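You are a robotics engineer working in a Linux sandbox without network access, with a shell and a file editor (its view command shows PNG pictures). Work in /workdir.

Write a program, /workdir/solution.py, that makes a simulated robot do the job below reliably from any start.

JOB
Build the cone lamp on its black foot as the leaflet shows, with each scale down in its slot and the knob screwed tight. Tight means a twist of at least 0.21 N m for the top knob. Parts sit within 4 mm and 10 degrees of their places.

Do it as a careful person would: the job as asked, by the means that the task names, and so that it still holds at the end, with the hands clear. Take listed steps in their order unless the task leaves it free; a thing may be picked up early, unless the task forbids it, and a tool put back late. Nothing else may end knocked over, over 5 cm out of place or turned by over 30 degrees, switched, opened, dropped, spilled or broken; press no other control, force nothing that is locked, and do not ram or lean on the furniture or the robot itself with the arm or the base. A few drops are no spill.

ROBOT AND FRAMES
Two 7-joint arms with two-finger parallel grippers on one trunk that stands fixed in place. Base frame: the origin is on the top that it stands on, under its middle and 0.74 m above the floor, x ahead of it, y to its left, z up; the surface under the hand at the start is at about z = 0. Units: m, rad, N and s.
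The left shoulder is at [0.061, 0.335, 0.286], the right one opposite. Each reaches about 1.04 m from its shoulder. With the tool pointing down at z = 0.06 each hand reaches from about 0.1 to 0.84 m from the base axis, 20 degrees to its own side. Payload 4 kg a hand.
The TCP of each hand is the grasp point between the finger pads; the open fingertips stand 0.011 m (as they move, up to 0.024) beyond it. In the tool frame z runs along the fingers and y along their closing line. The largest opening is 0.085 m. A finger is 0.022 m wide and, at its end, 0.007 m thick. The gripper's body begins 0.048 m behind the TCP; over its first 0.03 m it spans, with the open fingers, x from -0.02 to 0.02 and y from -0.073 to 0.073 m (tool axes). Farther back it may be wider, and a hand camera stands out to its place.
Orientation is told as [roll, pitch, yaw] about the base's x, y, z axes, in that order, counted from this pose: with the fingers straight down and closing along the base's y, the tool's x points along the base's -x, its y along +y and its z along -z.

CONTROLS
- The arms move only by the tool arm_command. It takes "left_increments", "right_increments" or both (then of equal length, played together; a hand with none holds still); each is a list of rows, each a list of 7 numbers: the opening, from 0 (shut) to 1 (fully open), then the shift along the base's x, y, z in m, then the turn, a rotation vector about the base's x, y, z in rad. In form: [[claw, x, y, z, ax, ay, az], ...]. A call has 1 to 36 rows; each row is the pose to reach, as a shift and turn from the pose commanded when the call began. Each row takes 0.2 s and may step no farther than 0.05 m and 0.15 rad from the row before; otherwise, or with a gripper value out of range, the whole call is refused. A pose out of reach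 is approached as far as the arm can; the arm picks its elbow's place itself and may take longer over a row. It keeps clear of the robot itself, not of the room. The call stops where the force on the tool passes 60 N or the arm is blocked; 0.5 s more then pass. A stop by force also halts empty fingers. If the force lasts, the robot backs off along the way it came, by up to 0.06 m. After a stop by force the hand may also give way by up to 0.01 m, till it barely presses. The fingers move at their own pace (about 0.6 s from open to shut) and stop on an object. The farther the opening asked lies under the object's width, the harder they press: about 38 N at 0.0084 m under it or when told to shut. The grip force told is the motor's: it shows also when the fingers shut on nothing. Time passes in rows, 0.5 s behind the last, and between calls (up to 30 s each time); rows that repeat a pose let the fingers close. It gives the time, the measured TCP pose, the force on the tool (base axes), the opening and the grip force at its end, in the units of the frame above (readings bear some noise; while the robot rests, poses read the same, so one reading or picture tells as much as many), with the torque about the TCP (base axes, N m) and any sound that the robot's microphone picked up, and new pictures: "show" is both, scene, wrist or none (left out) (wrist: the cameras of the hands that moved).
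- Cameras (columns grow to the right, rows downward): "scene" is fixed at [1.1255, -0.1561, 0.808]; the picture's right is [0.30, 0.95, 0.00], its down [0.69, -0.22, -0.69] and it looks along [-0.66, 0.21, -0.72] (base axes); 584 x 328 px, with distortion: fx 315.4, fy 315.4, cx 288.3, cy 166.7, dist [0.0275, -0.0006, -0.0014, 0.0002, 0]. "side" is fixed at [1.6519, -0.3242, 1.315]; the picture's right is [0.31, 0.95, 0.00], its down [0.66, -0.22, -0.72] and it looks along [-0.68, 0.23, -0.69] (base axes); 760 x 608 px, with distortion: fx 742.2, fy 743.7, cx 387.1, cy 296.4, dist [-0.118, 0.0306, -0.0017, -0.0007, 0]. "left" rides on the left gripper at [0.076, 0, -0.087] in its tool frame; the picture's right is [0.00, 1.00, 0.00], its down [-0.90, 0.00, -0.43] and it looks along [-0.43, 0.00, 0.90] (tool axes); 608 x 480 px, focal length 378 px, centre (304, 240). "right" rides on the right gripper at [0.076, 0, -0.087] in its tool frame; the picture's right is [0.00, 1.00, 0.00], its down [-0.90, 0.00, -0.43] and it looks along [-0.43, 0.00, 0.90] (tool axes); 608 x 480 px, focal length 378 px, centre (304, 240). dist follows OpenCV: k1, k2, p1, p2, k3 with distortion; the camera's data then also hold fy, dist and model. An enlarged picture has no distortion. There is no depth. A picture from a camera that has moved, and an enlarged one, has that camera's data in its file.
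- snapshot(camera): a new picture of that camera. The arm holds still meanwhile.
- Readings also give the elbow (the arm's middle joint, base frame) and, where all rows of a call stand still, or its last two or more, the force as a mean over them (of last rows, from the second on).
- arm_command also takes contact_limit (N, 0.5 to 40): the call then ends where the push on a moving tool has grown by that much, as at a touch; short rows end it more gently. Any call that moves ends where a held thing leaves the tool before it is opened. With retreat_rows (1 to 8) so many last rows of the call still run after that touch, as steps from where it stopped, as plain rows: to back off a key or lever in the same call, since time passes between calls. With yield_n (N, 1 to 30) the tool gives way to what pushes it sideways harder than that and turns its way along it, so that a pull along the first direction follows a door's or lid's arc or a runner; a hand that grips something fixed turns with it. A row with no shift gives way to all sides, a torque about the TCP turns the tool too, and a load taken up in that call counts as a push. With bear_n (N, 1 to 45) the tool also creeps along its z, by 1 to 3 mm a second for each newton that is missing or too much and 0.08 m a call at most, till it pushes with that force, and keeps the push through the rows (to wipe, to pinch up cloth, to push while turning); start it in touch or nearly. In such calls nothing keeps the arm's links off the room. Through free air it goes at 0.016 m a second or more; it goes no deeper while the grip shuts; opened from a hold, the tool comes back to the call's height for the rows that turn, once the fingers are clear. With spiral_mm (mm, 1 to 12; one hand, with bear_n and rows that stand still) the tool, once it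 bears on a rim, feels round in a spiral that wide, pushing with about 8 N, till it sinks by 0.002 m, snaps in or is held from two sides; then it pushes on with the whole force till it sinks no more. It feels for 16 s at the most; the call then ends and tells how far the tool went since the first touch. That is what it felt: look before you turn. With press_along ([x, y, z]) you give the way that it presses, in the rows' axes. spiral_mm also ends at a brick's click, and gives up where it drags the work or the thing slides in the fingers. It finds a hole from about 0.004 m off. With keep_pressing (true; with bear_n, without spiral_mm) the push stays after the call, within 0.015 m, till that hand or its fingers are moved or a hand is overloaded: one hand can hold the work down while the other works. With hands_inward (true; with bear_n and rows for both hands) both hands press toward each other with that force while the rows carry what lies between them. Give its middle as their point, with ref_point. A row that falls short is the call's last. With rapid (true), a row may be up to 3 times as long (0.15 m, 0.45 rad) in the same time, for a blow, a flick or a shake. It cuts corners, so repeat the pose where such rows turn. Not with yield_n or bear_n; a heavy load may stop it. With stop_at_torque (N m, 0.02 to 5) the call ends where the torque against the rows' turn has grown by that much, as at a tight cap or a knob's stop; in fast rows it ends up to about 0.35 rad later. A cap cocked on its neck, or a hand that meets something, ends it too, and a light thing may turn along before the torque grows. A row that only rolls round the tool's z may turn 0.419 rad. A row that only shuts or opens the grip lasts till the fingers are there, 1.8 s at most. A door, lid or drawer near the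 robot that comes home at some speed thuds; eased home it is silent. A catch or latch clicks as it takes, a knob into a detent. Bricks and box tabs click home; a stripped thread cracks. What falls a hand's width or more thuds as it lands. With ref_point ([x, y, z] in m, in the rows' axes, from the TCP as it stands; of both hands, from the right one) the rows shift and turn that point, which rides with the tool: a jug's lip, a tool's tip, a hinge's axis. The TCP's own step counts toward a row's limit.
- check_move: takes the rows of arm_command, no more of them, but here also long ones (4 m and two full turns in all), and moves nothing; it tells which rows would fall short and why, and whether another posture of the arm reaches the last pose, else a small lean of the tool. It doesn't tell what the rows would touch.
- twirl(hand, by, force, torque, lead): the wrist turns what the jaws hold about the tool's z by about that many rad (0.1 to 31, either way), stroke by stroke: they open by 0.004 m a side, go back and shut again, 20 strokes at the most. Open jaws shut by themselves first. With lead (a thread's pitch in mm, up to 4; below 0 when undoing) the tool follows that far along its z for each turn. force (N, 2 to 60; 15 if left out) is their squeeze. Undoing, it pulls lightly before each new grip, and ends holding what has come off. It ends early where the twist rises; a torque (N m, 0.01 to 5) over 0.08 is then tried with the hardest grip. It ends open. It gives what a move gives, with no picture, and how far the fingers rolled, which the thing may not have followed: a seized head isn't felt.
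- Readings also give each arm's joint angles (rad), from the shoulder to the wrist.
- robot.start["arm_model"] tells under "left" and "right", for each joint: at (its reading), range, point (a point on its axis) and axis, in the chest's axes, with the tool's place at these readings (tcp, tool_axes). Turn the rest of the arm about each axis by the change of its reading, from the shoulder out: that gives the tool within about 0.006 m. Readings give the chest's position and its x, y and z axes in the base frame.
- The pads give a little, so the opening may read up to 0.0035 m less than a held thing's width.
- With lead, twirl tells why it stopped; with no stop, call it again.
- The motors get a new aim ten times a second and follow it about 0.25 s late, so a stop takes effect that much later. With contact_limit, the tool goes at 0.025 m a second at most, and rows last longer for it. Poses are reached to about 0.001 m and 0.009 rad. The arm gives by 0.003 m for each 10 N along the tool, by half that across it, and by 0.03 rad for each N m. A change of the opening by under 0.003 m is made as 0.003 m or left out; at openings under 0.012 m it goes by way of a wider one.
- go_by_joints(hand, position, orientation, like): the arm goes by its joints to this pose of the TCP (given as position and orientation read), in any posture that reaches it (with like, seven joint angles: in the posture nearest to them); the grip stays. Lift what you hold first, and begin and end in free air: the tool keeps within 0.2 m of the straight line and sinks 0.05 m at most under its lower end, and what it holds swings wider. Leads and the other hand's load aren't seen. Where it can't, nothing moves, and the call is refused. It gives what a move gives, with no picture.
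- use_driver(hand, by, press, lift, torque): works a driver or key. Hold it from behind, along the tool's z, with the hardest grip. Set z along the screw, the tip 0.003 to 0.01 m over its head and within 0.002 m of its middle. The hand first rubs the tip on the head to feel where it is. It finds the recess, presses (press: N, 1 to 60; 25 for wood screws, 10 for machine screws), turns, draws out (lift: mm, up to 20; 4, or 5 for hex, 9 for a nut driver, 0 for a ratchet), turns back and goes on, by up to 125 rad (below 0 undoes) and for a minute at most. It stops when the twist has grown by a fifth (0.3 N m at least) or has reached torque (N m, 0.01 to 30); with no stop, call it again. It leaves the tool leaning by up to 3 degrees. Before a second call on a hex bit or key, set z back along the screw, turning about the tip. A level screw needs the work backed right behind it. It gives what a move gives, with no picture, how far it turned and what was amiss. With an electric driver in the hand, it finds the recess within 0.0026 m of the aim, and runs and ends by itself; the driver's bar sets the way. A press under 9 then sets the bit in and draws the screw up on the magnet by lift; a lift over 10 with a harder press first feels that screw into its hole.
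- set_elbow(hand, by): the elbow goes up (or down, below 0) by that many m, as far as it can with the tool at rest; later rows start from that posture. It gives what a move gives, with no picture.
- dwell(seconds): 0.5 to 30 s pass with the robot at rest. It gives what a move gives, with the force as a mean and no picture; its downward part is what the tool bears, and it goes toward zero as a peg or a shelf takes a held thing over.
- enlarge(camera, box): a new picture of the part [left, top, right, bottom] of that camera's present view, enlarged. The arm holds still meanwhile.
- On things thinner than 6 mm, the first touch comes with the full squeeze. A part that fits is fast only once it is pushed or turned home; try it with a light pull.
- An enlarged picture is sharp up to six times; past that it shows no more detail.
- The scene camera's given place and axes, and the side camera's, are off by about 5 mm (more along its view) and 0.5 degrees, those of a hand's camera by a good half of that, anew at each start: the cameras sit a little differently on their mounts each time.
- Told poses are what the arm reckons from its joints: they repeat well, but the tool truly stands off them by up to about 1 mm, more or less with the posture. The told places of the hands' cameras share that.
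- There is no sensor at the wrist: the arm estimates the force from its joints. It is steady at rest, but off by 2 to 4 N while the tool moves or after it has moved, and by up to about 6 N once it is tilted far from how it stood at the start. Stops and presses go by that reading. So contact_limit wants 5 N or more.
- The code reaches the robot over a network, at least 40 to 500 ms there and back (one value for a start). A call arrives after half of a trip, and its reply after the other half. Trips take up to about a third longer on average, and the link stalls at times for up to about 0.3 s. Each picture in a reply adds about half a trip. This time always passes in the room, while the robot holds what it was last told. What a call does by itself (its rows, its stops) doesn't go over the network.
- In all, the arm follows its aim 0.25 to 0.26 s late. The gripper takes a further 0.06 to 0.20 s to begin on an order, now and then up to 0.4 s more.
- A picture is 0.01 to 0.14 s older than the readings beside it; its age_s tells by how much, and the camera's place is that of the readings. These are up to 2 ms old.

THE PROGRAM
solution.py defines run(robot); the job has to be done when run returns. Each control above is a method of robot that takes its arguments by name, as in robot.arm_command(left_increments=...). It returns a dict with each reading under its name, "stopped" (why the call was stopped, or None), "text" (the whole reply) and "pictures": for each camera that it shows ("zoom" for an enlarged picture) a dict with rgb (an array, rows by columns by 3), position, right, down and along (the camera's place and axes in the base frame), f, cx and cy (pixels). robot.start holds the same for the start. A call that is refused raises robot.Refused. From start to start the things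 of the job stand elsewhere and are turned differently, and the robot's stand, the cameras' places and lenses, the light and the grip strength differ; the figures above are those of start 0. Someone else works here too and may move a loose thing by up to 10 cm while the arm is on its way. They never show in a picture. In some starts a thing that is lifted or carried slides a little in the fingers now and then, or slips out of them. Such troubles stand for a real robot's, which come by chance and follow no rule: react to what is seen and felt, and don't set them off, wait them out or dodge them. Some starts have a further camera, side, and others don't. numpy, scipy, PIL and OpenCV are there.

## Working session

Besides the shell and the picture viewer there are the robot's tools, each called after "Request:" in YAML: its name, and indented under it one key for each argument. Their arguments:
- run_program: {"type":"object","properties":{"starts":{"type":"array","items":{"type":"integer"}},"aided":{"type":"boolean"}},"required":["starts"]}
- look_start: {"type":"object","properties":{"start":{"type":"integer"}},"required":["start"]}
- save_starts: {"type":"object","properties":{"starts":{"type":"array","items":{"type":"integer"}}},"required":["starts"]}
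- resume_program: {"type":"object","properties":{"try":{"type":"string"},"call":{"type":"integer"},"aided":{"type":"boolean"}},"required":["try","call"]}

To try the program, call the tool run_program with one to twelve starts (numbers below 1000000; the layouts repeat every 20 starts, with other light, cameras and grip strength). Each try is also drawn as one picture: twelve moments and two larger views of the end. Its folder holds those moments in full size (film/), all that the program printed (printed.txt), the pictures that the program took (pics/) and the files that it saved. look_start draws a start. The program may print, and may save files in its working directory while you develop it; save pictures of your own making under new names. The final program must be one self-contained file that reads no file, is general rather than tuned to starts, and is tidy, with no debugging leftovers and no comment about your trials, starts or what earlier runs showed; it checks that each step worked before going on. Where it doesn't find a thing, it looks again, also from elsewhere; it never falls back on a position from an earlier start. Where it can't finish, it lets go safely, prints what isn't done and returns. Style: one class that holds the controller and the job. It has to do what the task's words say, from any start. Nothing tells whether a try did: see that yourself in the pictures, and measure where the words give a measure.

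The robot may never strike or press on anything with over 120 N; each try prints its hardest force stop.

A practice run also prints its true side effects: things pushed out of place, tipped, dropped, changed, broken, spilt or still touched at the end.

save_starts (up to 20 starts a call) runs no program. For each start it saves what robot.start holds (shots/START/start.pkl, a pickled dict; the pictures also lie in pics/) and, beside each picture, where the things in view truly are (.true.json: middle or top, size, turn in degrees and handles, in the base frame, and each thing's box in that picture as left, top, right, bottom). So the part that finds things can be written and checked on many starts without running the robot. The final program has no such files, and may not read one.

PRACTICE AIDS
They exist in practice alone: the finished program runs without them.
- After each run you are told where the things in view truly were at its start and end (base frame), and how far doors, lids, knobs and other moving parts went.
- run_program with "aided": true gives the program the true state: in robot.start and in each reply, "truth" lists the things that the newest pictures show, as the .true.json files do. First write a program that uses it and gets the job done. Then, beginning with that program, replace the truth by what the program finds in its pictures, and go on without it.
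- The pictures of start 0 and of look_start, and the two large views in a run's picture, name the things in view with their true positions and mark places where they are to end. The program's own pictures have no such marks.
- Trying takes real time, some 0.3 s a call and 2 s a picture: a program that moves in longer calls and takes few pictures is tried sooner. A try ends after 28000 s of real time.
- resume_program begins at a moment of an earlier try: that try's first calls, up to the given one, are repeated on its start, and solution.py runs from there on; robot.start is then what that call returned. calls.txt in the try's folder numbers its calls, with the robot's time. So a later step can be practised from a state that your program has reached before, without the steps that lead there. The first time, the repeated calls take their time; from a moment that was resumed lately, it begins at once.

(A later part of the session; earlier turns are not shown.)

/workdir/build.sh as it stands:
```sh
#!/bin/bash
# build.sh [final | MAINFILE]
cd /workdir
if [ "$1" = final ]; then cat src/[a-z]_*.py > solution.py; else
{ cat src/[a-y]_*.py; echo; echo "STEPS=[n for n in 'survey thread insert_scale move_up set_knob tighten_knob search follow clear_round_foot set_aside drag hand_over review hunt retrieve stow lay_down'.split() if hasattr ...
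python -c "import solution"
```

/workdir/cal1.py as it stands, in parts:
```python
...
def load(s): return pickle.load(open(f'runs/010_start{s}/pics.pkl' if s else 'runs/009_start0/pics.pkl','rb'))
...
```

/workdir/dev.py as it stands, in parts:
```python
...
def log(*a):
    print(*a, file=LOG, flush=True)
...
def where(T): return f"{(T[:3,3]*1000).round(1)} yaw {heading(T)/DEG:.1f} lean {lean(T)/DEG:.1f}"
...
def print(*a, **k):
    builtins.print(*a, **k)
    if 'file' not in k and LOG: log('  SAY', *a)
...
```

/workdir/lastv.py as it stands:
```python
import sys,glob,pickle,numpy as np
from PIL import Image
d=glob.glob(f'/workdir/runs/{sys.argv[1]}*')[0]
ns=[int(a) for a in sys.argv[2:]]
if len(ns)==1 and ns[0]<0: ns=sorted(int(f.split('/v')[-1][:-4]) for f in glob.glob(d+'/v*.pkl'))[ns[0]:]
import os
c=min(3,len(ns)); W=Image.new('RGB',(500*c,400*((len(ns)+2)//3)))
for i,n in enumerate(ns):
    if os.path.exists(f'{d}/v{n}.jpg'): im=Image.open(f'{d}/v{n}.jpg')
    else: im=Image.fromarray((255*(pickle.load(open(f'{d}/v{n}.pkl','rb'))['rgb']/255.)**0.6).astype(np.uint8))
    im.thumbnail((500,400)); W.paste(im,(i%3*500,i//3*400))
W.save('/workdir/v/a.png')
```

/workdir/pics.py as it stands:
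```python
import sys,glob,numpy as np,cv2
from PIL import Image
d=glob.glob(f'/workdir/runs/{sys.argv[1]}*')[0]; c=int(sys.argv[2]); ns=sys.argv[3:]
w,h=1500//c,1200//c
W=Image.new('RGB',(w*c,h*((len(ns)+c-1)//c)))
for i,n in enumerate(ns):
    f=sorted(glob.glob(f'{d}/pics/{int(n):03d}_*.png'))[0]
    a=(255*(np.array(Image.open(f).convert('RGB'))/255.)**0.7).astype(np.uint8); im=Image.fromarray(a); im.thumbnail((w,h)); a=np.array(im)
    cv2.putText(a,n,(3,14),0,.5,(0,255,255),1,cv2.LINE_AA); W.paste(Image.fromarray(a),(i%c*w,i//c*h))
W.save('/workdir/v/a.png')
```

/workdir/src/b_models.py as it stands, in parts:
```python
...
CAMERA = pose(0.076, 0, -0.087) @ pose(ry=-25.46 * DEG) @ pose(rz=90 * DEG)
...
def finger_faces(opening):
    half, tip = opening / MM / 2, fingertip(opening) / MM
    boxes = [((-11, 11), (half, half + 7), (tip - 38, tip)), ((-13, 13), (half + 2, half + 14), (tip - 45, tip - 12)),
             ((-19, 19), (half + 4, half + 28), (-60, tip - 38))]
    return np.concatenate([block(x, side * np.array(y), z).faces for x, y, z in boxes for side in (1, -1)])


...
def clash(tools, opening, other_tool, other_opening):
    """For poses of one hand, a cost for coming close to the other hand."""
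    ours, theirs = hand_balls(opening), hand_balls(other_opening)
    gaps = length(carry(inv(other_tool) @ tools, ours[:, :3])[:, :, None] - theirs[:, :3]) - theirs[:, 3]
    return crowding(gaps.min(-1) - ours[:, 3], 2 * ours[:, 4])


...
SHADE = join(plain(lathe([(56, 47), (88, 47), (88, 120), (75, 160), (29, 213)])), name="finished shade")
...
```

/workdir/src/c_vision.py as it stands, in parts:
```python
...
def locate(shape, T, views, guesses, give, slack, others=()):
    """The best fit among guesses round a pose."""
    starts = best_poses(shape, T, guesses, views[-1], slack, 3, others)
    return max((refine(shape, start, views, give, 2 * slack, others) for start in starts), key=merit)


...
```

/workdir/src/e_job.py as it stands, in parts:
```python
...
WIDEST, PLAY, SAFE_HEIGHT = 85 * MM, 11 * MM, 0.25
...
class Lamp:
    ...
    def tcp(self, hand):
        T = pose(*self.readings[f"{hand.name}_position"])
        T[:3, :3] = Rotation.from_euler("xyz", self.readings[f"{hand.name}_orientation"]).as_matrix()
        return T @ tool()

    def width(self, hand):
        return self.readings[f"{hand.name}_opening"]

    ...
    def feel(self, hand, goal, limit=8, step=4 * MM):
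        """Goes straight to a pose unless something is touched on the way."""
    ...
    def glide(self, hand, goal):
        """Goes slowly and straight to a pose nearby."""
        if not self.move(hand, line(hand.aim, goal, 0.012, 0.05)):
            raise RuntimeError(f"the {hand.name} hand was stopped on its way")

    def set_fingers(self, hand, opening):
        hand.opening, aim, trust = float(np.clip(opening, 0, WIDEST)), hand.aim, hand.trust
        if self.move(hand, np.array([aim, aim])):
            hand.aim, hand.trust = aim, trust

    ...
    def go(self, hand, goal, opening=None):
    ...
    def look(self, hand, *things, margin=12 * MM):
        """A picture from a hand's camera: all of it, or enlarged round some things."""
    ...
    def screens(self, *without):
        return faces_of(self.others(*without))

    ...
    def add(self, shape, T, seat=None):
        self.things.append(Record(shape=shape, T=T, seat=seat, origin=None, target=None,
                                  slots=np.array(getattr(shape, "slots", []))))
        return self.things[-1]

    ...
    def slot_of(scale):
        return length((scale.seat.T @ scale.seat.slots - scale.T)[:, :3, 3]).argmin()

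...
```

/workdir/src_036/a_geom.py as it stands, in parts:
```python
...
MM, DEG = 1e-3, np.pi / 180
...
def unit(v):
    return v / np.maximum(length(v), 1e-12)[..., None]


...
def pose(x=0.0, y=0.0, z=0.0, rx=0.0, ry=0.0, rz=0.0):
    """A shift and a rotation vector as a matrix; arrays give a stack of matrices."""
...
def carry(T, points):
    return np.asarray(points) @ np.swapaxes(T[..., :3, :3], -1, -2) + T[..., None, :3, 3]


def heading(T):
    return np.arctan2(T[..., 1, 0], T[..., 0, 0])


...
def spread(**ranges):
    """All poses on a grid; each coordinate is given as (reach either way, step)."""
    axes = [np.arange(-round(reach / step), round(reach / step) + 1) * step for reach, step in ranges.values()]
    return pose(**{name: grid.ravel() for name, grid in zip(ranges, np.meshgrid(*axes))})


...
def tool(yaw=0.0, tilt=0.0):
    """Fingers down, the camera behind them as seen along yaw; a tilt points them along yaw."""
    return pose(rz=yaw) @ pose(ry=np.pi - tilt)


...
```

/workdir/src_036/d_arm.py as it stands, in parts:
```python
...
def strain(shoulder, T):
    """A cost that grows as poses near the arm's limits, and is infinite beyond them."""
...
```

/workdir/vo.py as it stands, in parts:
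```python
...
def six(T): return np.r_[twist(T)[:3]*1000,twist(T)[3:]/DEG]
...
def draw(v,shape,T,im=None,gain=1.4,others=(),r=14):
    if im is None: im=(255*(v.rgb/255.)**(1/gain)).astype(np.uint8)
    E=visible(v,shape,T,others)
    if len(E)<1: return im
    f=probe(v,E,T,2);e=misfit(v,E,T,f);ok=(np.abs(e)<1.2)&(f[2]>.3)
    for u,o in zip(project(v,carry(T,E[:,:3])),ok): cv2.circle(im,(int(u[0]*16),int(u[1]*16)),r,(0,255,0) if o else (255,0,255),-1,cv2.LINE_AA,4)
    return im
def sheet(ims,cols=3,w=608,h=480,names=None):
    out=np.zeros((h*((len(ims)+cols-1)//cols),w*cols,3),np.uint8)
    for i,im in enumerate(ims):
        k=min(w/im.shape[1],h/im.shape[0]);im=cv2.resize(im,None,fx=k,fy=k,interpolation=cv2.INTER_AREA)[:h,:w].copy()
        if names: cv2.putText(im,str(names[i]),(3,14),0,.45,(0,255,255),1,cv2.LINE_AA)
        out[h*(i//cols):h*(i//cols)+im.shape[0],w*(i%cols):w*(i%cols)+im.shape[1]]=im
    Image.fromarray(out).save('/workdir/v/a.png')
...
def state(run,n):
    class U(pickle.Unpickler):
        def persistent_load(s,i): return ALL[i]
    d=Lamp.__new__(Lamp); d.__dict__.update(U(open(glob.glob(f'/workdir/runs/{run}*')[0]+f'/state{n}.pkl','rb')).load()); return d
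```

View /workdir/v/a.png

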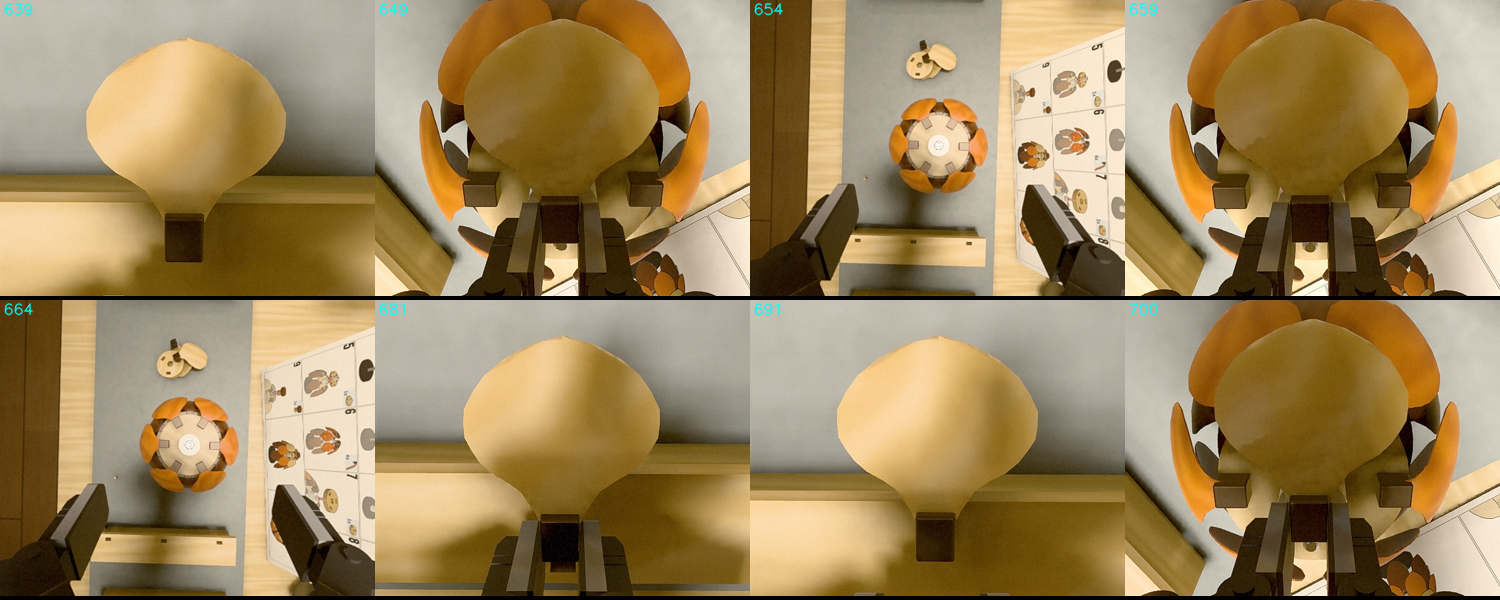

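```bash
cd /workdir
ls runs/038_start113/pics | grep png | sort -n | tr '\n' ' ' | sed 's/.png//g' | cut -c 700-1700
```

```text
6_zoom 566_zoom 577_zoom 580_zoom 581_zoom 587_zoom 594_zoom 603_zoom 604_zoom 614_zoom 620_zoom 628_zoom 639_zoom 642_zoom 650_zoom 660_zoom 666_zoom 676_zoom 686_zoom 689_zoom 690_zoom 696_zoom 708_zoom 712_left 716_left 722_left 728_right 733_left 737_left 740_left 745_right 748_right 753_left 756_left 761_right 767_left 771_left 777_left 783_right 788_left 792_left 795_left 800_right 803_right 808_left 811_left 816_right 822_left 826_left 832_left 838_right 843_left 846_left 849_left 855_right 858_right 863_left 866_left 871_right 876_left 881_left 887_left 894_right 899_left 902_left 905_left 910_right 914_right 919_left 922_left 927_right 932_left 936_left 942_left 948_right 954_left 957_left 960_left 965_right 968_right 973_left 976_left 981_right 987_left 991_left 997_left 1003_right 1008_left 1011_left 1014_left 1019_right 1023_right 1028_left 1031_left 1036_right 1041_left 1045_left 1051_left 1058_right 1063_left 1067_left 1070_left 1075_right 1078_right 1083_left 1086_left 10
```

Request:
run_program:
  starts: [119,113]

```text
start 119: the program ran to its end; ended at 1347 s after 601 calls; force stops 0; side effects: none; picture: runs/040_start119/film.png
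truly, at the start (base frame, m): light sleeve middle [0.346, -0.073, 0.052], turned -142.0 degrees; large lamp ring middle [0.651, -0.064, 0.029], turned 135.0 degrees; large veneer scale middle [0.743, -0.135, 0.069], turned 135.0 degrees; large veneer scale middle [0.673, -0.206, 0.069], turned 135.0 degrees; large veneer scale middle [0.602, -0.277, 0.069], turned 135.0 degrees; large veneer scale middle [0.791, -0.183, 0.069], turned -45.0 degrees; large veneer scale middle [0.72, -0.253, 0.069], turned -45.0 degrees; large veneer scale middle [0.65, -0.324, 0.069], turned -45.0 degrees; medium lamp ring middle [0.487, -0.177, 0.027], turned 110.0 degrees; medium veneer scale middle [0.28, 0.328, 0.078], turned 135.0 degrees; medium veneer scale middle [0.209, 0.258, 0.078], turned 135.0 degrees; medium veneer scale middle [0.138, 0.187, 0.078], turned 135.0 degrees; medium veneer scale middle [0.335, 0.273, 0.078], turned -45.0 degrees; medium veneer scale middle [0.265, 0.202, 0.078], turned -45.0 degrees; medium veneer scale middle [0.194, 0.131, 0.078], turned -45.0 degrees; small lamp ring middle [0.553, 0.151, 0.014], turned -74.0 degrees
truly, at the end (base frame, m): light sleeve middle [0.438, -0.029, 0.071], turned -174.0 degrees; large lamp ring middle [0.438, -0.028, 0.134], turned -162.0 degrees; large veneer scale middle [0.378, -0.048, 0.092], turned -161.0 degrees; large veneer scale middle [0.486, -0.071, 0.092], turned -43.0 degrees; large veneer scale middle [0.452, 0.034, 0.092], turned 78.0 degrees; large veneer scale middle [0.391, 0.014, 0.092], turned 138.0 degrees; large veneer scale middle [0.499, -0.009, 0.092], turned 18.0 degrees; large veneer scale middle [0.424, -0.09, 0.092], turned -105.0 degrees; medium lamp ring middle [0.439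, -0.028, 0.171], turned -166.0 degrees; medium veneer scale middle [0.496, -0.044, 0.141], turned -15.0 degrees; medium veneer scale middle [0.453, -0.085, 0.141], turned -76.0 degrees; medium veneer scale middle [0.396, -0.069, 0.141], turned -136.0 degrees; medium veneer scale middle [0.382, -0.012, 0.141], turned 163.0 degrees; medium veneer scale middle [0.424, 0.029, 0.141], turned 104.0 degrees; medium veneer scale middle [0.481, 0.013, 0.141], turned 45.0 degrees; small lamp ring middle [0.439, -0.028, 0.194], turned 14.0 degrees
The lamp is built and the knob is tight.

start 113: the program ran to its end; ended at 1952 s after 858 calls; force stops 0; side effects: none; picture: runs/040_start113/film.png
truly, at the start (base frame, m): light sleeve middle [0.635, 0.069, 0.052], turned -137.0 degrees; large lamp ring middle [0.651, -0.064, 0.029], turned 135.0 degrees; large veneer scale middle [0.743, -0.135, 0.069], turned 135.0 degrees; large veneer scale middle [0.673, -0.206, 0.069], turned 135.0 degrees; large veneer scale middle [0.602, -0.277, 0.069], turned 135.0 degrees; large veneer scale middle [0.791, -0.183, 0.069], turned -45.0 degrees; large veneer scale middle [0.72, -0.253, 0.069], turned -45.0 degrees; large veneer scale middle [0.65, -0.324, 0.069], turned -45.0 degrees; medium lamp ring middle [0.541, -0.173, 0.027], turned 135.0 degrees; medium veneer scale middle [0.28, 0.328, 0.078], turned 135.0 degrees; medium veneer scale middle [0.209, 0.258, 0.078], turned 135.0 degrees; medium veneer scale middle [0.138, 0.187, 0.078], turned 135.0 degrees; medium veneer scale middle [0.335, 0.273, 0.078], turned -45.0 degrees; medium veneer scale middle [0.265, 0.202, 0.078], turned -45.0 degrees; medium veneer scale middle [0.194, 0.131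, 0.078], turned -45.0 degrees; small lamp ring middle [0.409, 0.124, 0.014], turned 113.0 degrees
truly, at the end (base frame, m): light sleeve middle [0.439, -0.028, 0.072], turned -150.0 degrees; large lamp ring middle [0.439, -0.028, 0.134], turned -164.0 degrees; large veneer scale middle [0.378, -0.046, 0.092], turned -163.0 degrees; large veneer scale middle [0.454, 0.034, 0.092], turned 77.0 degrees; large veneer scale middle [0.485, -0.072, 0.092], turned -44.0 degrees; large veneer scale middle [0.393, 0.016, 0.092], turned 135.0 degrees; large veneer scale middle [0.5, -0.01, 0.092], turned 17.0 degrees; large veneer scale middle [0.424, -0.09, 0.092], turned -103.0 degrees; medium lamp ring middle [0.439, -0.028, 0.172], turned 78.0 degrees; medium veneer scale middle [0.456, -0.085, 0.141], turned -74.0 degrees; medium veneer scale middle [0.398, -0.072, 0.141], turned -134.0 degrees; medium veneer scale middle [0.381, -0.015, 0.141], turned 168.0 degrees; medium veneer scale middle [0.421, 0.028, 0.141], turned 108.0 degrees; medium veneer scale middle [0.479, 0.015, 0.141], turned 47.0 degrees; medium veneer scale middle [0.496, -0.041, 0.141], turned -14.0 degrees; small lamp ring middle [0.439, -0.028, 0.194], turned 15.0 degrees
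Trying again: the knob slipped out of the fingers.
Trying again: there is no way to bring the knob to its place.
Trying again: there is no way to bring the knob to its place.
Trying again: there is no way to bring the knob to its place.
Trying again: there is no way to bring the knob to its place.
Trying again: there is no way to bring the knob to its place.
Trying again: there is no way to bring the knob to its place.
Stopping: there is no way to bring the knob to its place. Not done: the knob, tightening the knob.
```

```bash
cd /workdir && sed -n '/^thread small ring/,/^set_knob/p' runs/040_start119/log.txt | cut -c1-170 | tail -62
```

```text
    feel #455 True off [ 0.3 -0.3 -0.1] F [-0.6 -1.2 -1.1] M [2.4 0.8 0.7]
    locate medium ring v71 [-0.2 -0.   0.   0.  -0.   0. ] share 0.69 n 206
    refine held v72 [ 0.   0.1  0.2  0.1 -0.3  0.1] share 0.54 n 188
    locate held v72 [-1.1  0.1 21.7 -0.1 13.1 -0.8] share 0.21 n 204
    refine small ring v72 [ 0.  -0.  -0.  -0.  -0.  -0.1] share 0.54 n 188
    locate small ring v72 [ 0.   0.  -0.  -0.  -0.  16.1] share 0.42 n 188
    feel #463 True off [-0.2  0.4 -0. ] F [-0.4 -1.2 -1.1] M [ 0.7  1.5 -0.5]
    feel #464 True off [ 0.1 -0.1  2.4] F [-1.  -1.9  3.5] M [ 3.2  1.2 -0.2]
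    feel #465 True off [ 0.1 -0.1  0. ] F [-0.3 -2.4  0.6] M [ 2.7  1.1 -0.2]
    feel #467 True off [0.3 0.1 0.2] F [ 0.8 -1.1  0.3] M [ 2.   2.9 -0.7]
    locate small ring v73 [-0.5  0.5 -0.2 -0.  -0.   0.3] share 0.87 n 200
insert_scale small ring #470 t=928 cpu=36
   plan small scale at [343.6 123.  101.7] yaw -44.9 lean 0.0: left cost 0.2 tool lean 0 lift [ 0.  0. 45.] posture [0.  0.7 0.1]
    locate small scale v74 [ 0.9 -0.  -0.2  0.  -0.4 -0.2] share 0.75 n 103
    feel #475 True off [ 0.5 -0.   0.2] F [-0.3 -2.2  1.2] M [4.7 1.7 0.6]
    grip True w 12.0 f 25.9 F [-0.4 -2.1  1.3]
    feel #477 True off [-0.   0.7  0.1] F [-0.7 -1.7 -0.5] M [ 4.1  1.4 -1.1]
    locate small ring v75 [ 0.3 -0.6 -0.3 -0.   0.   0. ] share 0.84 n 47
    refine held v75 [-0.2 -0.1 -0.4 -0.1  0.2 -0.1] share 0.75 n 99
    locate held v75 [-0.  -0.1 -0.7 -0.1 -0.1 -0.1] share 0.74 n 99
    feel #484 True off [ 0.1 -0.1 -0.2] F [ 1.2 -1.9  0. ] M [0.5 3.2 1.5]
    feel #485 True off [ 0.3 -0.1  2.4] F [-1.3  1.   3.5] M [-2.1  1.4  0.8]
    feel #486 True off [ 0.3 -0.1  0.1] F [-0.6  0.5  0.5] M [-2.3  0.9  0.8]
    feel #488 True off [ 0.6 -0.3  0.2] F [-0.3 -2.1 -0.1] M [ 2.6 -0.3 -0.1]
    locate small ring v76 [ 0.  -0.   0.6  0.1 -0.  -0.4] share 0.69 n 189
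    refine small scale v76 [ 0.2 -0.2 -0.9 -0.1 -0.1  0.4] share 0.77 n 103
insert_scale small ring #491 t=964 cpu=37
   plan small scale at [273.   52.2 101.7] yaw -44.9 lean 0.0: left cost 0.2 tool lean 0 lift [ 0.  0. 45.] posture [ 0.   0.7 -0.1]
    locate small scale v77 [ 0.6  0.1 -0.4 -0.3 -0.5 -0.1] share 0.73 n 103
    feel #496 True off [ 0.1 -0.  -0.2] F [ 0.1 -0.8 -0.4] M [1.2 2.2 0. ]
    grip True w 12.0 f 25.5 F [ 0.5 -1.   0. ]
    feel #498 True off [-0.   0.1  0. ] F [-0.7 -1.6  0.2] M [3.7 0.  0.1]
    locate small ring v78 [-0.1  0.7 -0.2  0.   0.   0. ] share 0.82 n 49
    refine held v78 [ 0.2 -0.1 -0.3  0.2  0.5  0.1] share 0.66 n 102
    locate held v78 [ 0.2 -0.4 -0.3 -0.1  0.5  0.3] share 0.70 n 100
    feel #505 True off [-0.  -0.1 -0.3] F [ 0.4 -3.2 -0.9] M [5.4 1.  1.7]
    feel #506 True off [-0.  -0.4  1.9] F [-1.2 -2.8  4.1] M [ 3.2 -0.1  2.3]
    feel #507 True off [-0.  -0.3  0. ] F [-1.1 -1.8  1.1] M [ 3.  -0.8  2.4]
    feel #509 True off [ 0.2 -0.4  0.2] F [-0.6 -1.5 -0.3] M [1.  0.2 1.1]
    locate small ring v79 [ 0.3  0.4 -0.1 -0.   0.   0.6] share 0.68 n 193
    refine small scale v79 [-0.1  0.3 -0.6 -0.1 -0.6 -0.6] share 0.76 n 103
insert_scale small ring #512 t=1000 cpu=37
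   plan small scale at [414.2 193.8 101.7] yaw -44.9 lean 0.0: right cost 0.4 tool lean 0 lift [ 0.  0. 45.] posture [0.  1.3 1.8]
    locate small scale v80 [ 0.3 -0.2 -0.2  0.1 -0.4 -0. ] share 0.78 n 103
    feel #522 True off [ 0.2 -0.1 -0.2] F [ 0.8 -0.3  1.1] M [-0.4 -0.8  1.5]
    grip True w 12.0 f 24.8 F [ 0.9 -0.2  1.3]
    feel #524 True off [ 0.1 -0.2 -0.2] F [ 1.   0.6 -0.3] M [-0.6 -0.4 -0.8]
    locate small ring v81 [ 0.9 -0.9 -0.2  0.  -0.   0. ] share 0.90 n 48
    refine held v81 [-0.1  0.1 -0.   0.2  0.2 -0.3] share 0.74 n 100
    locate held v81 [-0.2  0.2  0.   0.3  0.2 -0.3] share 0.73 n 100
    feel #533 True off [-0.3 -0.2 -0.4] F [1.9 0.  1.9] M [ 0.7  0.9 -0.4]
    feel #534 True off [0.2 0.3 1.9] F [ 1.2 -1.3  5.7] M [0.9 0.5 0.6]
    feel #535 True off [0.3 0.3 0.1] F [ 1.8 -0.9  2.6] M [1.1 0.  0.8]
    feel #537 True off [-0.3  0.1  0.5] F [ 1.6 -0.1  0.5] M [-0.2  1.   0.4]
    locate small ring v82 [ 0.   0.2 -0.2  0.  -0.  -0.1] share 0.60 n 197
    refine small scale v82 [-0.2 -0.2 -0.6  0.2 -0.6  0. ] share 0.80 n 103
review small ring #540 t=1056 cpu=38
    locate small ring v83 [-0.3 -0.   0.3  0.1 -0.1 -0.2] share 0.75 n 204
    refine small scale v84 [-0.1  0.1 -1.1 -0.2 -0.6 -0.7] share 0.68 n 124
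    refine small scale v84 [ 0.2 -0.  -0.7 -0.  -0.8  0.5] share 0.79 n 123
    refine small scale v84 [-0.2 -0.1 -0.8 -0.  -0.9  0.4] share 0.78 n 122
set_knob  #544 t=1062 cpu=38
```

```bash
cd /workdir && sed -n '/^set_knob/,$p' runs/040_start113/log.txt | cut -c1-170 | head -36
```

```text
set_knob  #612 t=1188 cpu=45
   plan knob at [451.9  99.6  10.4] yaw -45.2 lean 0.2: left cost 1.1 tool lean 20 lift [ 0.  0. 45.] posture [-0.3  1.   2.6]
   plan knob at [451.9  99.6  10.4] yaw -45.2 lean 0.2: left cost 1.1 tool lean 20 lift [ 0.  0. 45.] posture [-0.3  1.   2.6]
    locate knob v93 [ 0.4  0.6  2.   4.2 -0.2  0. ] share 0.63 n 112
    feel #620 True off [-0.2  0.   0.1] F [ 0.9  1.6 -1.1] M [-1.4  2.4  0.8]
    grip True w 31.1 f 25.0 F [ 0.8  1.7 -0.8]
    feel #622 True off [ 0.  -0.2 -0.3] F [ 0.7 -0.7 -2.4] M [ 0.6  2.2 -1.4]
      #625 arm_command stopped in row 10 (left hand): the held thing left the tool; the commanded pose is now the measured one ['heard: thud']
  SAY Trying again: the knob slipped out of the fingers.
set_knob  #625 t=1219 cpu=46
   plan knob at [452.6  99.7  12.4] yaw -45.2 lean 4.3: left cost 1.2 tool lean 16 lift [ 0.  0. 45.] posture [-0.5  0.6 -1.1]
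   plan knob at [452.6  99.7  12.4] yaw -45.2 lean 4.3: left cost 1.2 tool lean 16 lift [ 0.  0. 45.] posture [-0.5  0.6 -1.1]
    locate knob v94 [ 2.3  6.  -2.8 -1.  -0.2  0.7] share 0.09 n 133
search knob #630 t=1231 cpu=47
    detect knob v95 [351.3  73.3   5.3] yaw 51.6 lean 71.1 share 0.77 n 141
   plan knob at [351.3  73.3   5.3] yaw 51.6 lean 71.1: left cost 131.0 tool lean 16 lift [ 0.  0. 45.] posture [-0.5  0.6 -0.9]
  SAY Trying again: there is no way to bring the knob to its place.
set_knob  #634 t=1239 cpu=48
   plan knob at [351.3  73.3   5.3] yaw 51.6 lean 71.1: left cost 131.0 tool lean 16 lift [ 0.  0. 45.] posture [-0.5  0.6 -0.9]
set_aside knob #634 t=1239 cpu=48
   plan knob at [351.3  73.3   5.3] yaw 51.6 lean 71.1: left cost 131.0 tool lean 16 lift [ 0.  0. 45.] posture [-0.5  0.6 -0.9]
hand_over knob #634 t=1239 cpu=48
   plan knob at [351.3  73.3   5.3] yaw 51.6 lean 71.1: none
search knob #634 t=1239 cpu=49
    detect knob v96 [363.9  85.1  37. ] yaw -0.5 lean 175.5 share 0.38 n 156
hunt knob #636 t=1244 cpu=49
    tumbled knob v100 [356.  75.  13.] [ 10.  58. -37.] weight 0.36 share 0.51 n 380
    detect knob v100 [355.7  74.5  13.8] yaw 30.5 lean 68.1 share 0.51 n 380
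    tumbled knob v100 [355.  74.  14.] [-47. -26. -68.] weight 0.37 share 0.51 n 381
    detect knob v100 [355.7  74.5  13.8] yaw 30.5 lean 68.1 share 0.51 n 380
    tumbled knob v103 [354.  74.  16.] [148. -21.  68.] weight 0.46 share 0.57 n 666
    detect knob v103 [354.3  73.6  15.5] yaw 20.5 lean 70.0 share 0.57 n 666
  SAY Trying again: there is no way to bring the knob to its place.
set_knob  #668 t=1335 cpu=96
   plan knob at [354.4  73.6  15.5] yaw 148.5 lean 69.5: left cost 78.6 tool lean 24 lift [ 0.  0. 45.] posture [-0.2  1.1 -1.4]
set_aside knob #668 t=1335 cpu=96
```

```bash
cd /workdir
cat > x8.py <<'EOF'
def MAIN(d):
    L,R=d.hands; R.opening=0.002
    log(d.robot.start['text'])
    T=d.tcp(R); log(where(T))
    p=np.array([0.4385,-0.028,0.21])
    d.add(SHADE,pose(*p[:2]))
    back=-T[:3,0]; best=None
    for a in range(0,360,10):
      for tilt in (25,35,45,-70,-80):
        eye=tool(a*DEG,tilt*DEG)@CAMERA; eye[:3,3]=p-0.27*eye[:3,2]; t=eye@inv(CAMERA)
        c=strain(L.shoulder,t)+3*(unit(eye[:3,2]*(1,1,0))@back)+clash(t[None],WIDEST,T,WIDEST)[0]
        if best is None or c<best[0]: best=(c,t,a,tilt)
    log(best)
    d.go(L,best[1],WIDEST)
    spot=Record(T=pose(*p),shape=Record(cloud=np.array(list(itertools.product((-.025,.025),(-.025,.025),(-.01,.03))))))
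    def see(tag): v=d.look(L,spot,margin=0); log(tag,v.n,where(d.tcp(R)),d.width(R),d.readings['right_force'])
    see('held'); d.set_fingers(R,0.023); see('open'); d.feel(R,pose(z=15*MM)@R.aim,15); see('up'); d.glide(R,pose(z=.035)@R.aim); see('high')
EOF
./build.sh x8.py
```

```text
(no output)
```

Request:
resume_program:
  try: "038_start119"
  call: 527

```text
start 119: the program ran to its end; ended at 1031 s after 9 calls; force stops 0; side effects: none; picture: runs/041_start119/film.png
truly, at the start (base frame, m): light sleeve middle [0.346, -0.073, 0.052], turned -142.0 degrees; large lamp ring middle [0.651, -0.064, 0.029], turned 135.0 degrees; large veneer scale middle [0.743, -0.135, 0.069], turned 135.0 degrees; large veneer scale middle [0.673, -0.206, 0.069], turned 135.0 degrees; large veneer scale middle [0.602, -0.277, 0.069], turned 135.0 degrees; large veneer scale middle [0.791, -0.183, 0.069], turned -45.0 degrees; large veneer scale middle [0.72, -0.253, 0.069], turned -45.0 degrees; large veneer scale middle [0.65, -0.324, 0.069], turned -45.0 degrees; medium lamp ring middle [0.487, -0.177, 0.027], turned 110.0 degrees; medium veneer scale middle [0.28, 0.328, 0.078], turned 135.0 degrees; medium veneer scale middle [0.209, 0.258, 0.078], turned 135.0 degrees; medium veneer scale middle [0.138, 0.187, 0.078], turned 135.0 degrees; medium veneer scale middle [0.335, 0.273, 0.078], turned -45.0 degrees; medium veneer scale middle [0.265, 0.202, 0.078], turned -45.0 degrees; medium veneer scale middle [0.194, 0.131, 0.078], turned -45.0 degrees; small lamp ring middle [0.553, 0.151, 0.014], turned -74.0 degrees
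truly, at the end (base frame, m): light sleeve middle [0.439, -0.028, 0.072], turned -170.0 degrees; large lamp ring middle [0.439, -0.028, 0.134], turned -165.0 degrees; large veneer scale middle [0.377, -0.045, 0.092], turned -164.0 degrees; large veneer scale middle [0.5, -0.011, 0.092], turned 15.0 degrees; large veneer scale middle [0.455, 0.033, 0.092], turned 75.0 degrees; large veneer scale middle [0.393, 0.016, 0.092], turned 136.0 degrees; large veneer scale middle [0.423, -0.09, 0.092], turned -105.0 degrees; large veneer scale middle [0.484, -0.074, 0.092], turned -46.0 degrees; medium lamp ring middle [0.438, -0.028, 0.172], turned 15.0 degrees; medium veneer scale middle [0.381, -0.013, 0.141], turned 165.0 degrees; medium veneer scale middle [0.397, -0.07, 0.141], turned -136.0 degrees; medium veneer scale middle [0.48, 0.014, 0.141], turned 45.0 degrees; medium veneer scale middle [0.454, -0.085, 0.141], turned -75.0 degrees; medium veneer scale middle [0.495, -0.044, 0.141], turned -15.0 degrees; medium veneer scale middle [0.423, 0.029, 0.141], turned 106.0 degrees; small lamp ring middle [0.439, -0.028, 0.194], turned 14.0 degrees
```

```bash
cd /workdir && grep -v -E '^(left_|chest)' runs/041_start119/log.txt | cut -c1-200; python lastv.py 041_start119 1 2 3 4
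```

```text
t: 1019.0
right_position: [0.4289, -0.0181, 0.2257]
right_orientation: [-0.002, -0.004, -0.796]
right_force: [0.1, 0.0, 1.2]
right_wrist_torque: [-0.01, -0.14, 0.0]
right_opening: 0.012
right_finger_force: 26.8
right_joint angles: [0.353, 0.548, -0.564, 1.48, 0.307, 1.204, 1.384]
right_elbow: [0.265, -0.2609, 0.6472]
right joints allow a turn about the tool's z of: [5.585, -2.269]
[428.9 -18.1 225.7] yaw 134.4 lean 179.7
(np.float64(0.05368098227615975), array([[ 0.7,  0.6, -0.3,  0.5],
       [ 0.6, -0.8, -0.3,  0. ],
       [-0.4, -0. , -0.9,  0.3],
       [ 0. ,  0. ,  0. ,  1. ]]), 220, 25)
held 1 [428.9 -18.2 225.7] yaw 134.4 lean 179.7 0.012 [0.1, 0.1, 0.6]
open 2 [428.9 -18.1 225.7] yaw 134.4 lean 179.7 0.0227 [0.1, 0.1, 0.7]
    feel #6 True off [-0.1 -0.2  0.5] F [ 1.3 -0.1  0.1] M [-0.7  0.3 -1.9]
up 3 [428.8 -18.3 241.2] yaw 134.4 lean 179.7 0.0227 [1.3, -0.1, 0.1]
high 4 [428.3 -18.6 276.1] yaw 134.4 lean 179.7 0.0227 [1.3, -0.9, -0.4]
end #9 t=1030 cpu=0
```

View /workdir/v/a.png

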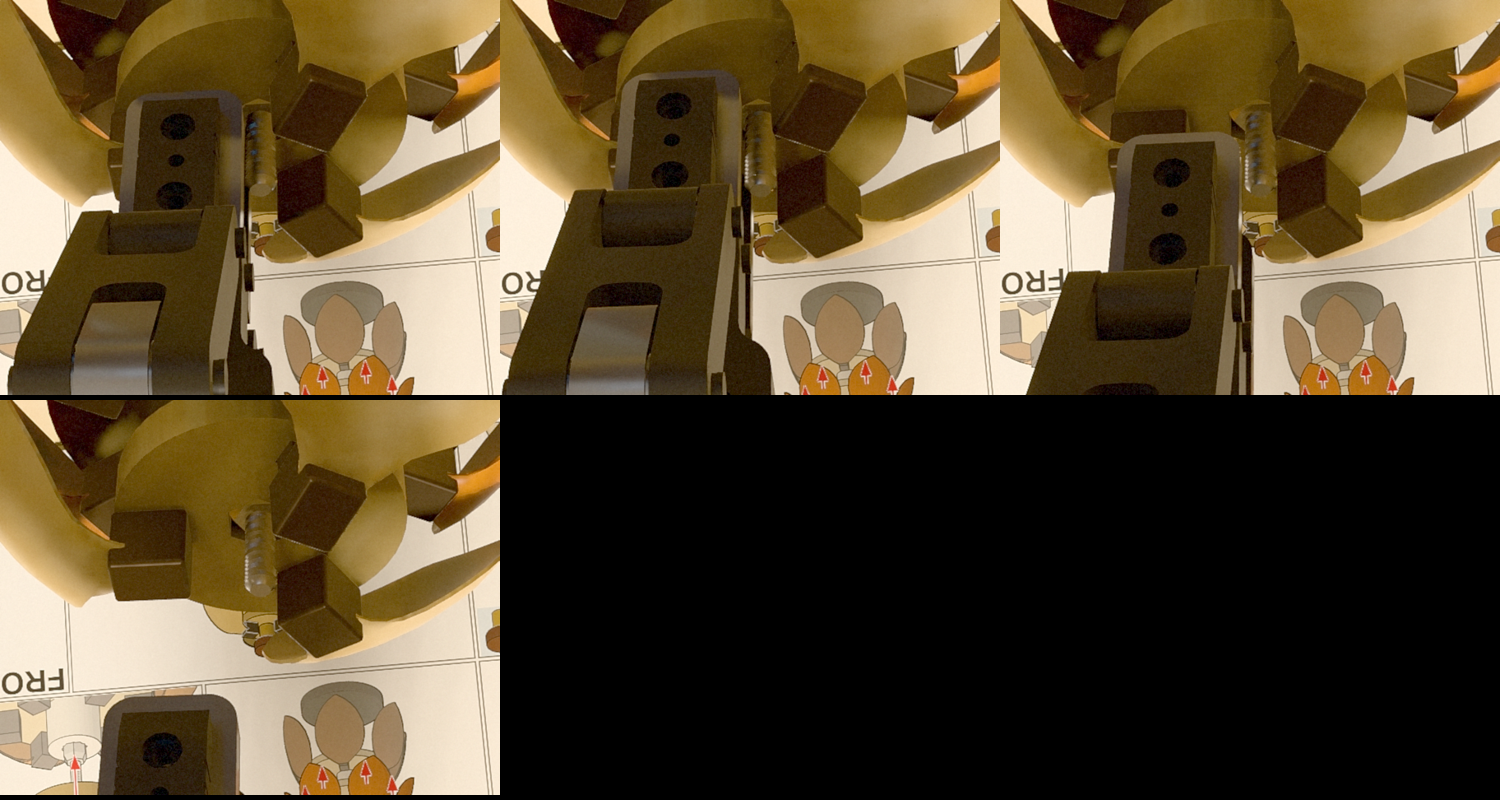

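```bash
cd /workdir && grep cal runs/040_start119/log.txt | head -2; cat > t26.py <<'EOF'
from vo import *
import json
d=state('040_start119',540)
def P(n,hand):
    j=json.load(open(f'runs/038_start119/pics/{n}_zoom.json')); rgb=np.array(Image.open(f'runs/038_start119/pics/{n}_zoom.png').convert('RGB'))
    told=pose(*j['position']); told[:3,:3]=Rotation.from_matrix(np.c_[j['right'],j['down'],j['along']]).as_matrix()
    return Record(rgb=rgb,T=told@d.hands[hand].mount,f=j['f'],centre=np.array([j['cx'],j['cy']])-.5,slopes={},root=cv2.GaussianBlur(np.sqrt(rgb.astype(np.float32)+8),(0,0),0.8),fingers=carry(told@inv(CAMERA),finger_faces(0.012 if n in(551,578) else .085)))
ims=[]
for n,h in ((562,0),(578,1),(588,1)):
    v=P(n,h); im=None
    for s in d.scales[2]:
        T=d.rings[2].T@d.rings[2].slots[d.slot_of(s)]
        f=locate(s.shape,T,[v],T@spread(z=(6*MM,2*MM),ry=(.3,.05)),(0.001,0.001,0.003,0.03,0.1,0.03),MM,d.screens(s))
        print(n,round(heading(T)/DEG),six(inv(T)@f.T),round(f.share,2),f.count); im=draw(v,s.shape,T,im,r=10)
    ims.append(im)
sheet(ims,3,500,400)
EOF
python t26.py
```

```text
  cal right mount [ 3.3  3.1 -0.9 -1.1 -1.3 -3.9] post [438.2 -28.3   0. ] yaw -14.9 lean 0.0
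  cal left mount [-0.2  0.6  2.1 -0.8 -0.3 -4.8] post [438.8 -28.4   0. ] yaw -15.1 lean 0.0
562 -105 [ 1.09  0.36 -1.28 -0.05 -0.44 -0.6 ] 0.58 97
562 15 [ 0.84 -1.2  -0.54 -0.07 -0.81  0.57] 0.78 103
562 135 [ 0.44 -0.65  2.65 -0.73  9.8   0.56] 0.15 103
578 -105 [-0.94 -0.05  1.07 -0.89 -0.04  0.19] 0.89 34
578 15 [-0.19 -0.17 -0.82  0.56 -0.89  0.5 ] 0.84 35
578 135 [ 0.81 -0.48  1.44  0.52  4.82 -0.19] 0.28 104
588 -105 [ 0.1  -0.31  0.43 -0.28  0.43 -0.6 ] 0.6 96
588 15 [ 0.92  0.07  5.08 -1.36  9.93  0.51] 0.55 92
588 135 [ 0.02 -0.41 -0.22  0.09 -0.5  -0.84] 0.78 103
```

View /workdir/v/a.png

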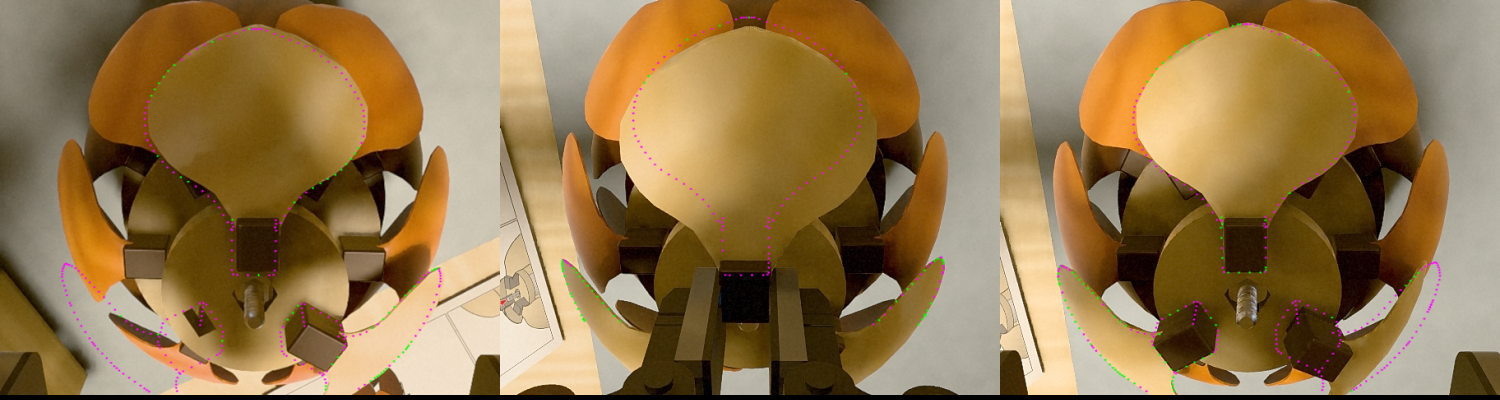

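```bash
cd /workdir && cp -r src src_038 && cat ed.py && cat src/a_geom.py | sed -n 22,171p
```

```text
def sub(path, old, new, n=1):
    s=open(path).read(); assert s.count(old)>=1, (path, old); assert n==0 or s.count(old)==n, (path, old, s.count(old)); open(path,'w').write(s.replace(old,new))
def cut(path, first, upto, new):
    s=open(path).read(); a=s.index(first); b=s.index(upto,a) if upto else len(s); open(path,'w').write(s[:a]+new+s[b:])
A,B,C,D,E='src/a_geom.py','src/b_models.py','src/c_vision.py','src/d_arm.py','src/e_job.py'

# ---------------------------------------------------------------- poses

def length(v):
    return np.sqrt(np.einsum("...i,...i", v, v))


def unit(v):
    return v / np.maximum(length(v), 1e-12)[..., None]


def wrap(angle):
    return (angle + np.pi) % (2 * np.pi) - np.pi


def pose(x=0.0, y=0.0, z=0.0, rx=0.0, ry=0.0, rz=0.0):
    """A shift and a rotation vector as a matrix; arrays give a stack of matrices."""
    six = np.stack(np.broadcast_arrays(x, y, z, rx, ry, rz), -1).astype(float)
    flat = six.reshape(-1, 6)
    poses = np.tile(np.eye(4), (len(flat), 1, 1))
    poses[:, :3, :3] = Rotation.from_rotvec(flat[:, 3:]).as_matrix()
    poses[:, :3, 3] = flat[:, :3]
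    return poses.reshape(six.shape[:-1] + (4, 4))


def twist(T):
    """The shift and the rotation vector of a pose."""
    return np.concatenate([T[..., :3, 3], Rotation.from_matrix(T[..., :3, :3]).as_rotvec()], -1)


def carry(T, points):
    return np.asarray(points) @ np.swapaxes(T[..., :3, :3], -1, -2) + T[..., None, :3, 3]


def heading(T):
    return np.arctan2(T[..., 1, 0], T[..., 0, 0])


def lean(T):
    return np.arccos(np.clip(T[..., 2, 2], -1, 1))


def spread(**ranges):
    """All poses on a grid; each coordinate is given as (reach either way, step)."""
    axes = [np.arange(-round(reach / step), round(reach / step) + 1) * step for reach, step in ranges.values()]
    return pose(**{name: grid.ravel() for name, grid in zip(ranges, np.meshgrid(*axes))})


def any_way(chance, count):
    return pose(0, 0, 0, *Rotation.from_quat(chance.normal(size=(count, 4))).as_rotvec().T)


def tool(yaw=0.0, tilt=0.0):
    """Fingers down, the camera behind them as seen along yaw; a tilt points them along yaw."""
    return pose(rz=yaw) @ pose(ry=np.pi - tilt)


# ---------------------------------------------------------------- shapes

def skin(grid, tone=0):
    """Edge samples, triangles and surface points of a sheet given as a grid of vertices in mm.

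    An edge sample holds its point, its tangent, the normals of the faces beside it (zero where
    the edge is sharp, and so seen from all sides) and the tone: 1 if darker on its left, -1 if
    lighter, 0 if that depends on the light.
    """
    grid = np.asarray(grid, float) * MM
    a, b, c, d = grid[:-1, :-1], grid[:-1, 1:], grid[1:, 1:], grid[1:, :-1]
    normals = unit(np.cross(c - a, d - b))
    edges = []
    for G, N in ((grid, normals), (grid.swapaxes(0, 1), normals.swapaxes(0, 1))):
        closed = len(G) > 2 and np.allclose(G[0], G[-1])
        N = np.pad(N, ((1, 1), (0, 0), (0, 0)), "wrap" if closed else "constant")
        for i, j in np.ndindex(len(G) - closed, G.shape[1] - 1):
            step, sides = G[i, j + 1] - G[i, j], np.r_[N[i, j], N[i + 1, j]]
            bend = sides[:3] @ sides[3:]
            count = int(norm(step) / (3 * MM) + 0.9) * (bend < 0.9999)
            edges += [np.r_[G[i, j] + step * (k + 0.5) / count, unit(step), sides * (bend > 0.6), tone]
                      for k in range(count)]
    faces = np.concatenate([np.stack(corners, 2).reshape(-1, 3, 3) for corners in ((a, b, c), (a, c, d))])
    faces = faces[norm(np.cross(faces[:, 1] - faces[:, 0], faces[:, 2] - faces[:, 0]), axis=1) > 1e-10]
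    down, across = (np.linspace(0, G.shape[0] - 1, int(norm(np.diff(G, axis=0), axis=2).max() / (2.5 * MM) + 1)
                                * (G.shape[0] - 1) + 1) for G in (grid, grid.swapaxes(0, 1)))
    cloud = cv2.remap(grid.astype(np.float32), *np.meshgrid(across.astype(np.float32), down.astype(np.float32)),
                      cv2.INTER_LINEAR, borderMode=cv2.BORDER_REPLICATE).reshape(-1, 3)
    return Record(edges=np.array(edges).reshape(-1, 13), faces=faces, cloud=cloud)


def outline(corners, tone):
    """A flat mark such as the mouth of a hole, counter-clockwise as seen from outside."""
    corners = np.asarray(corners, float) * MM
    edges = []
    for a, b in zip(corners[:-1], corners[1:]):
        count = int(norm(b - a) / (2 * MM) + 0.9)
        edges += [np.r_[a + (b - a) * (k + 1) / (count + 1), unit(b - a), np.zeros(6), tone] for k in range(count)]
    return Record(edges=np.array(edges), faces=NO_FACES, cloud=np.zeros((0, 3)))


def polygon(radius, z, sides=32):
    """Corners round the z axis; the radius is that of the flats, one of which faces x."""
    angles = (np.arange(sides + 1) + 0.5) * 2 * np.pi / sides
    corner = radius / np.cos(np.pi / sides) if sides < 12 else radius * (1 + 3.3 / sides ** 2)
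    return np.c_[corner * np.cos(angles), corner * np.sin(angles), np.full(sides + 1, z)]


def lathe(profile, sides=32):
    return skin([polygon(radius, z, sides) for radius, z in profile])


def oblong(x, y, z):
    return np.array([[x[i], y[j], z] for i, j in ((0, 0), (1, 0), (1, 1), (0, 1), (0, 0))], float)


def block(x, y, z):
    mid_x, mid_y = [np.mean(x)] * 2, [np.mean(y)] * 2
    return skin([oblong(mid_x, mid_y, z[0]), oblong(x, y, z[0]), oblong(x, y, z[1]), oblong(mid_x, mid_y, z[1])])


def plain(shape):
    """A shape that is in the way but whose edges are not looked for."""
    return Record(edges=shape.edges[:0], faces=shape.faces, cloud=shape.cloud)


def moved(T, shape):
    turned = (shape.edges[:, 3:12].reshape(-1, 3) @ T[:3, :3].T).reshape(-1, 9)
    return Record(edges=np.c_[carry(T, shape.edges[:, :3]), turned, shape.edges[:, 12]],
                  faces=carry(T, shape.faces), cloud=carry(T, shape.cloud))


def evenly(rows, count):
    return rows[np.linspace(0, len(rows) - 1, min(len(rows), count)).astype(int)]


def thinned(rows, cell):
    return rows[np.unique(np.round(rows[:, :3] / cell), axis=0, return_index=True)[1]]


def join(*pieces, **facts):
    edges, faces, cloud = (np.concatenate([getattr(piece, name) for piece in pieces])
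                           for name in ("edges", "faces", "cloud"))
    return Record(edges=edges, faces=faces, cloud=thinned(cloud.astype(float), 2.5 * MM), **facts)


def leaf(stations, camber):
    """The vertices of a cupped leaf from its middle line; each station is (outward, up, half width)."""
    x, z, half = np.array(stations, float).T
    along = unit(np.gradient(np.c_[x, z], axis=0))
    y = half[:, None] * np.linspace(-1, 1, 7)
    drop = camber * y ** 2
    return np.stack([x[:, None] + along[:, 1:] * drop, y, z[:, None] - along[:, :1] * drop], -1)
```

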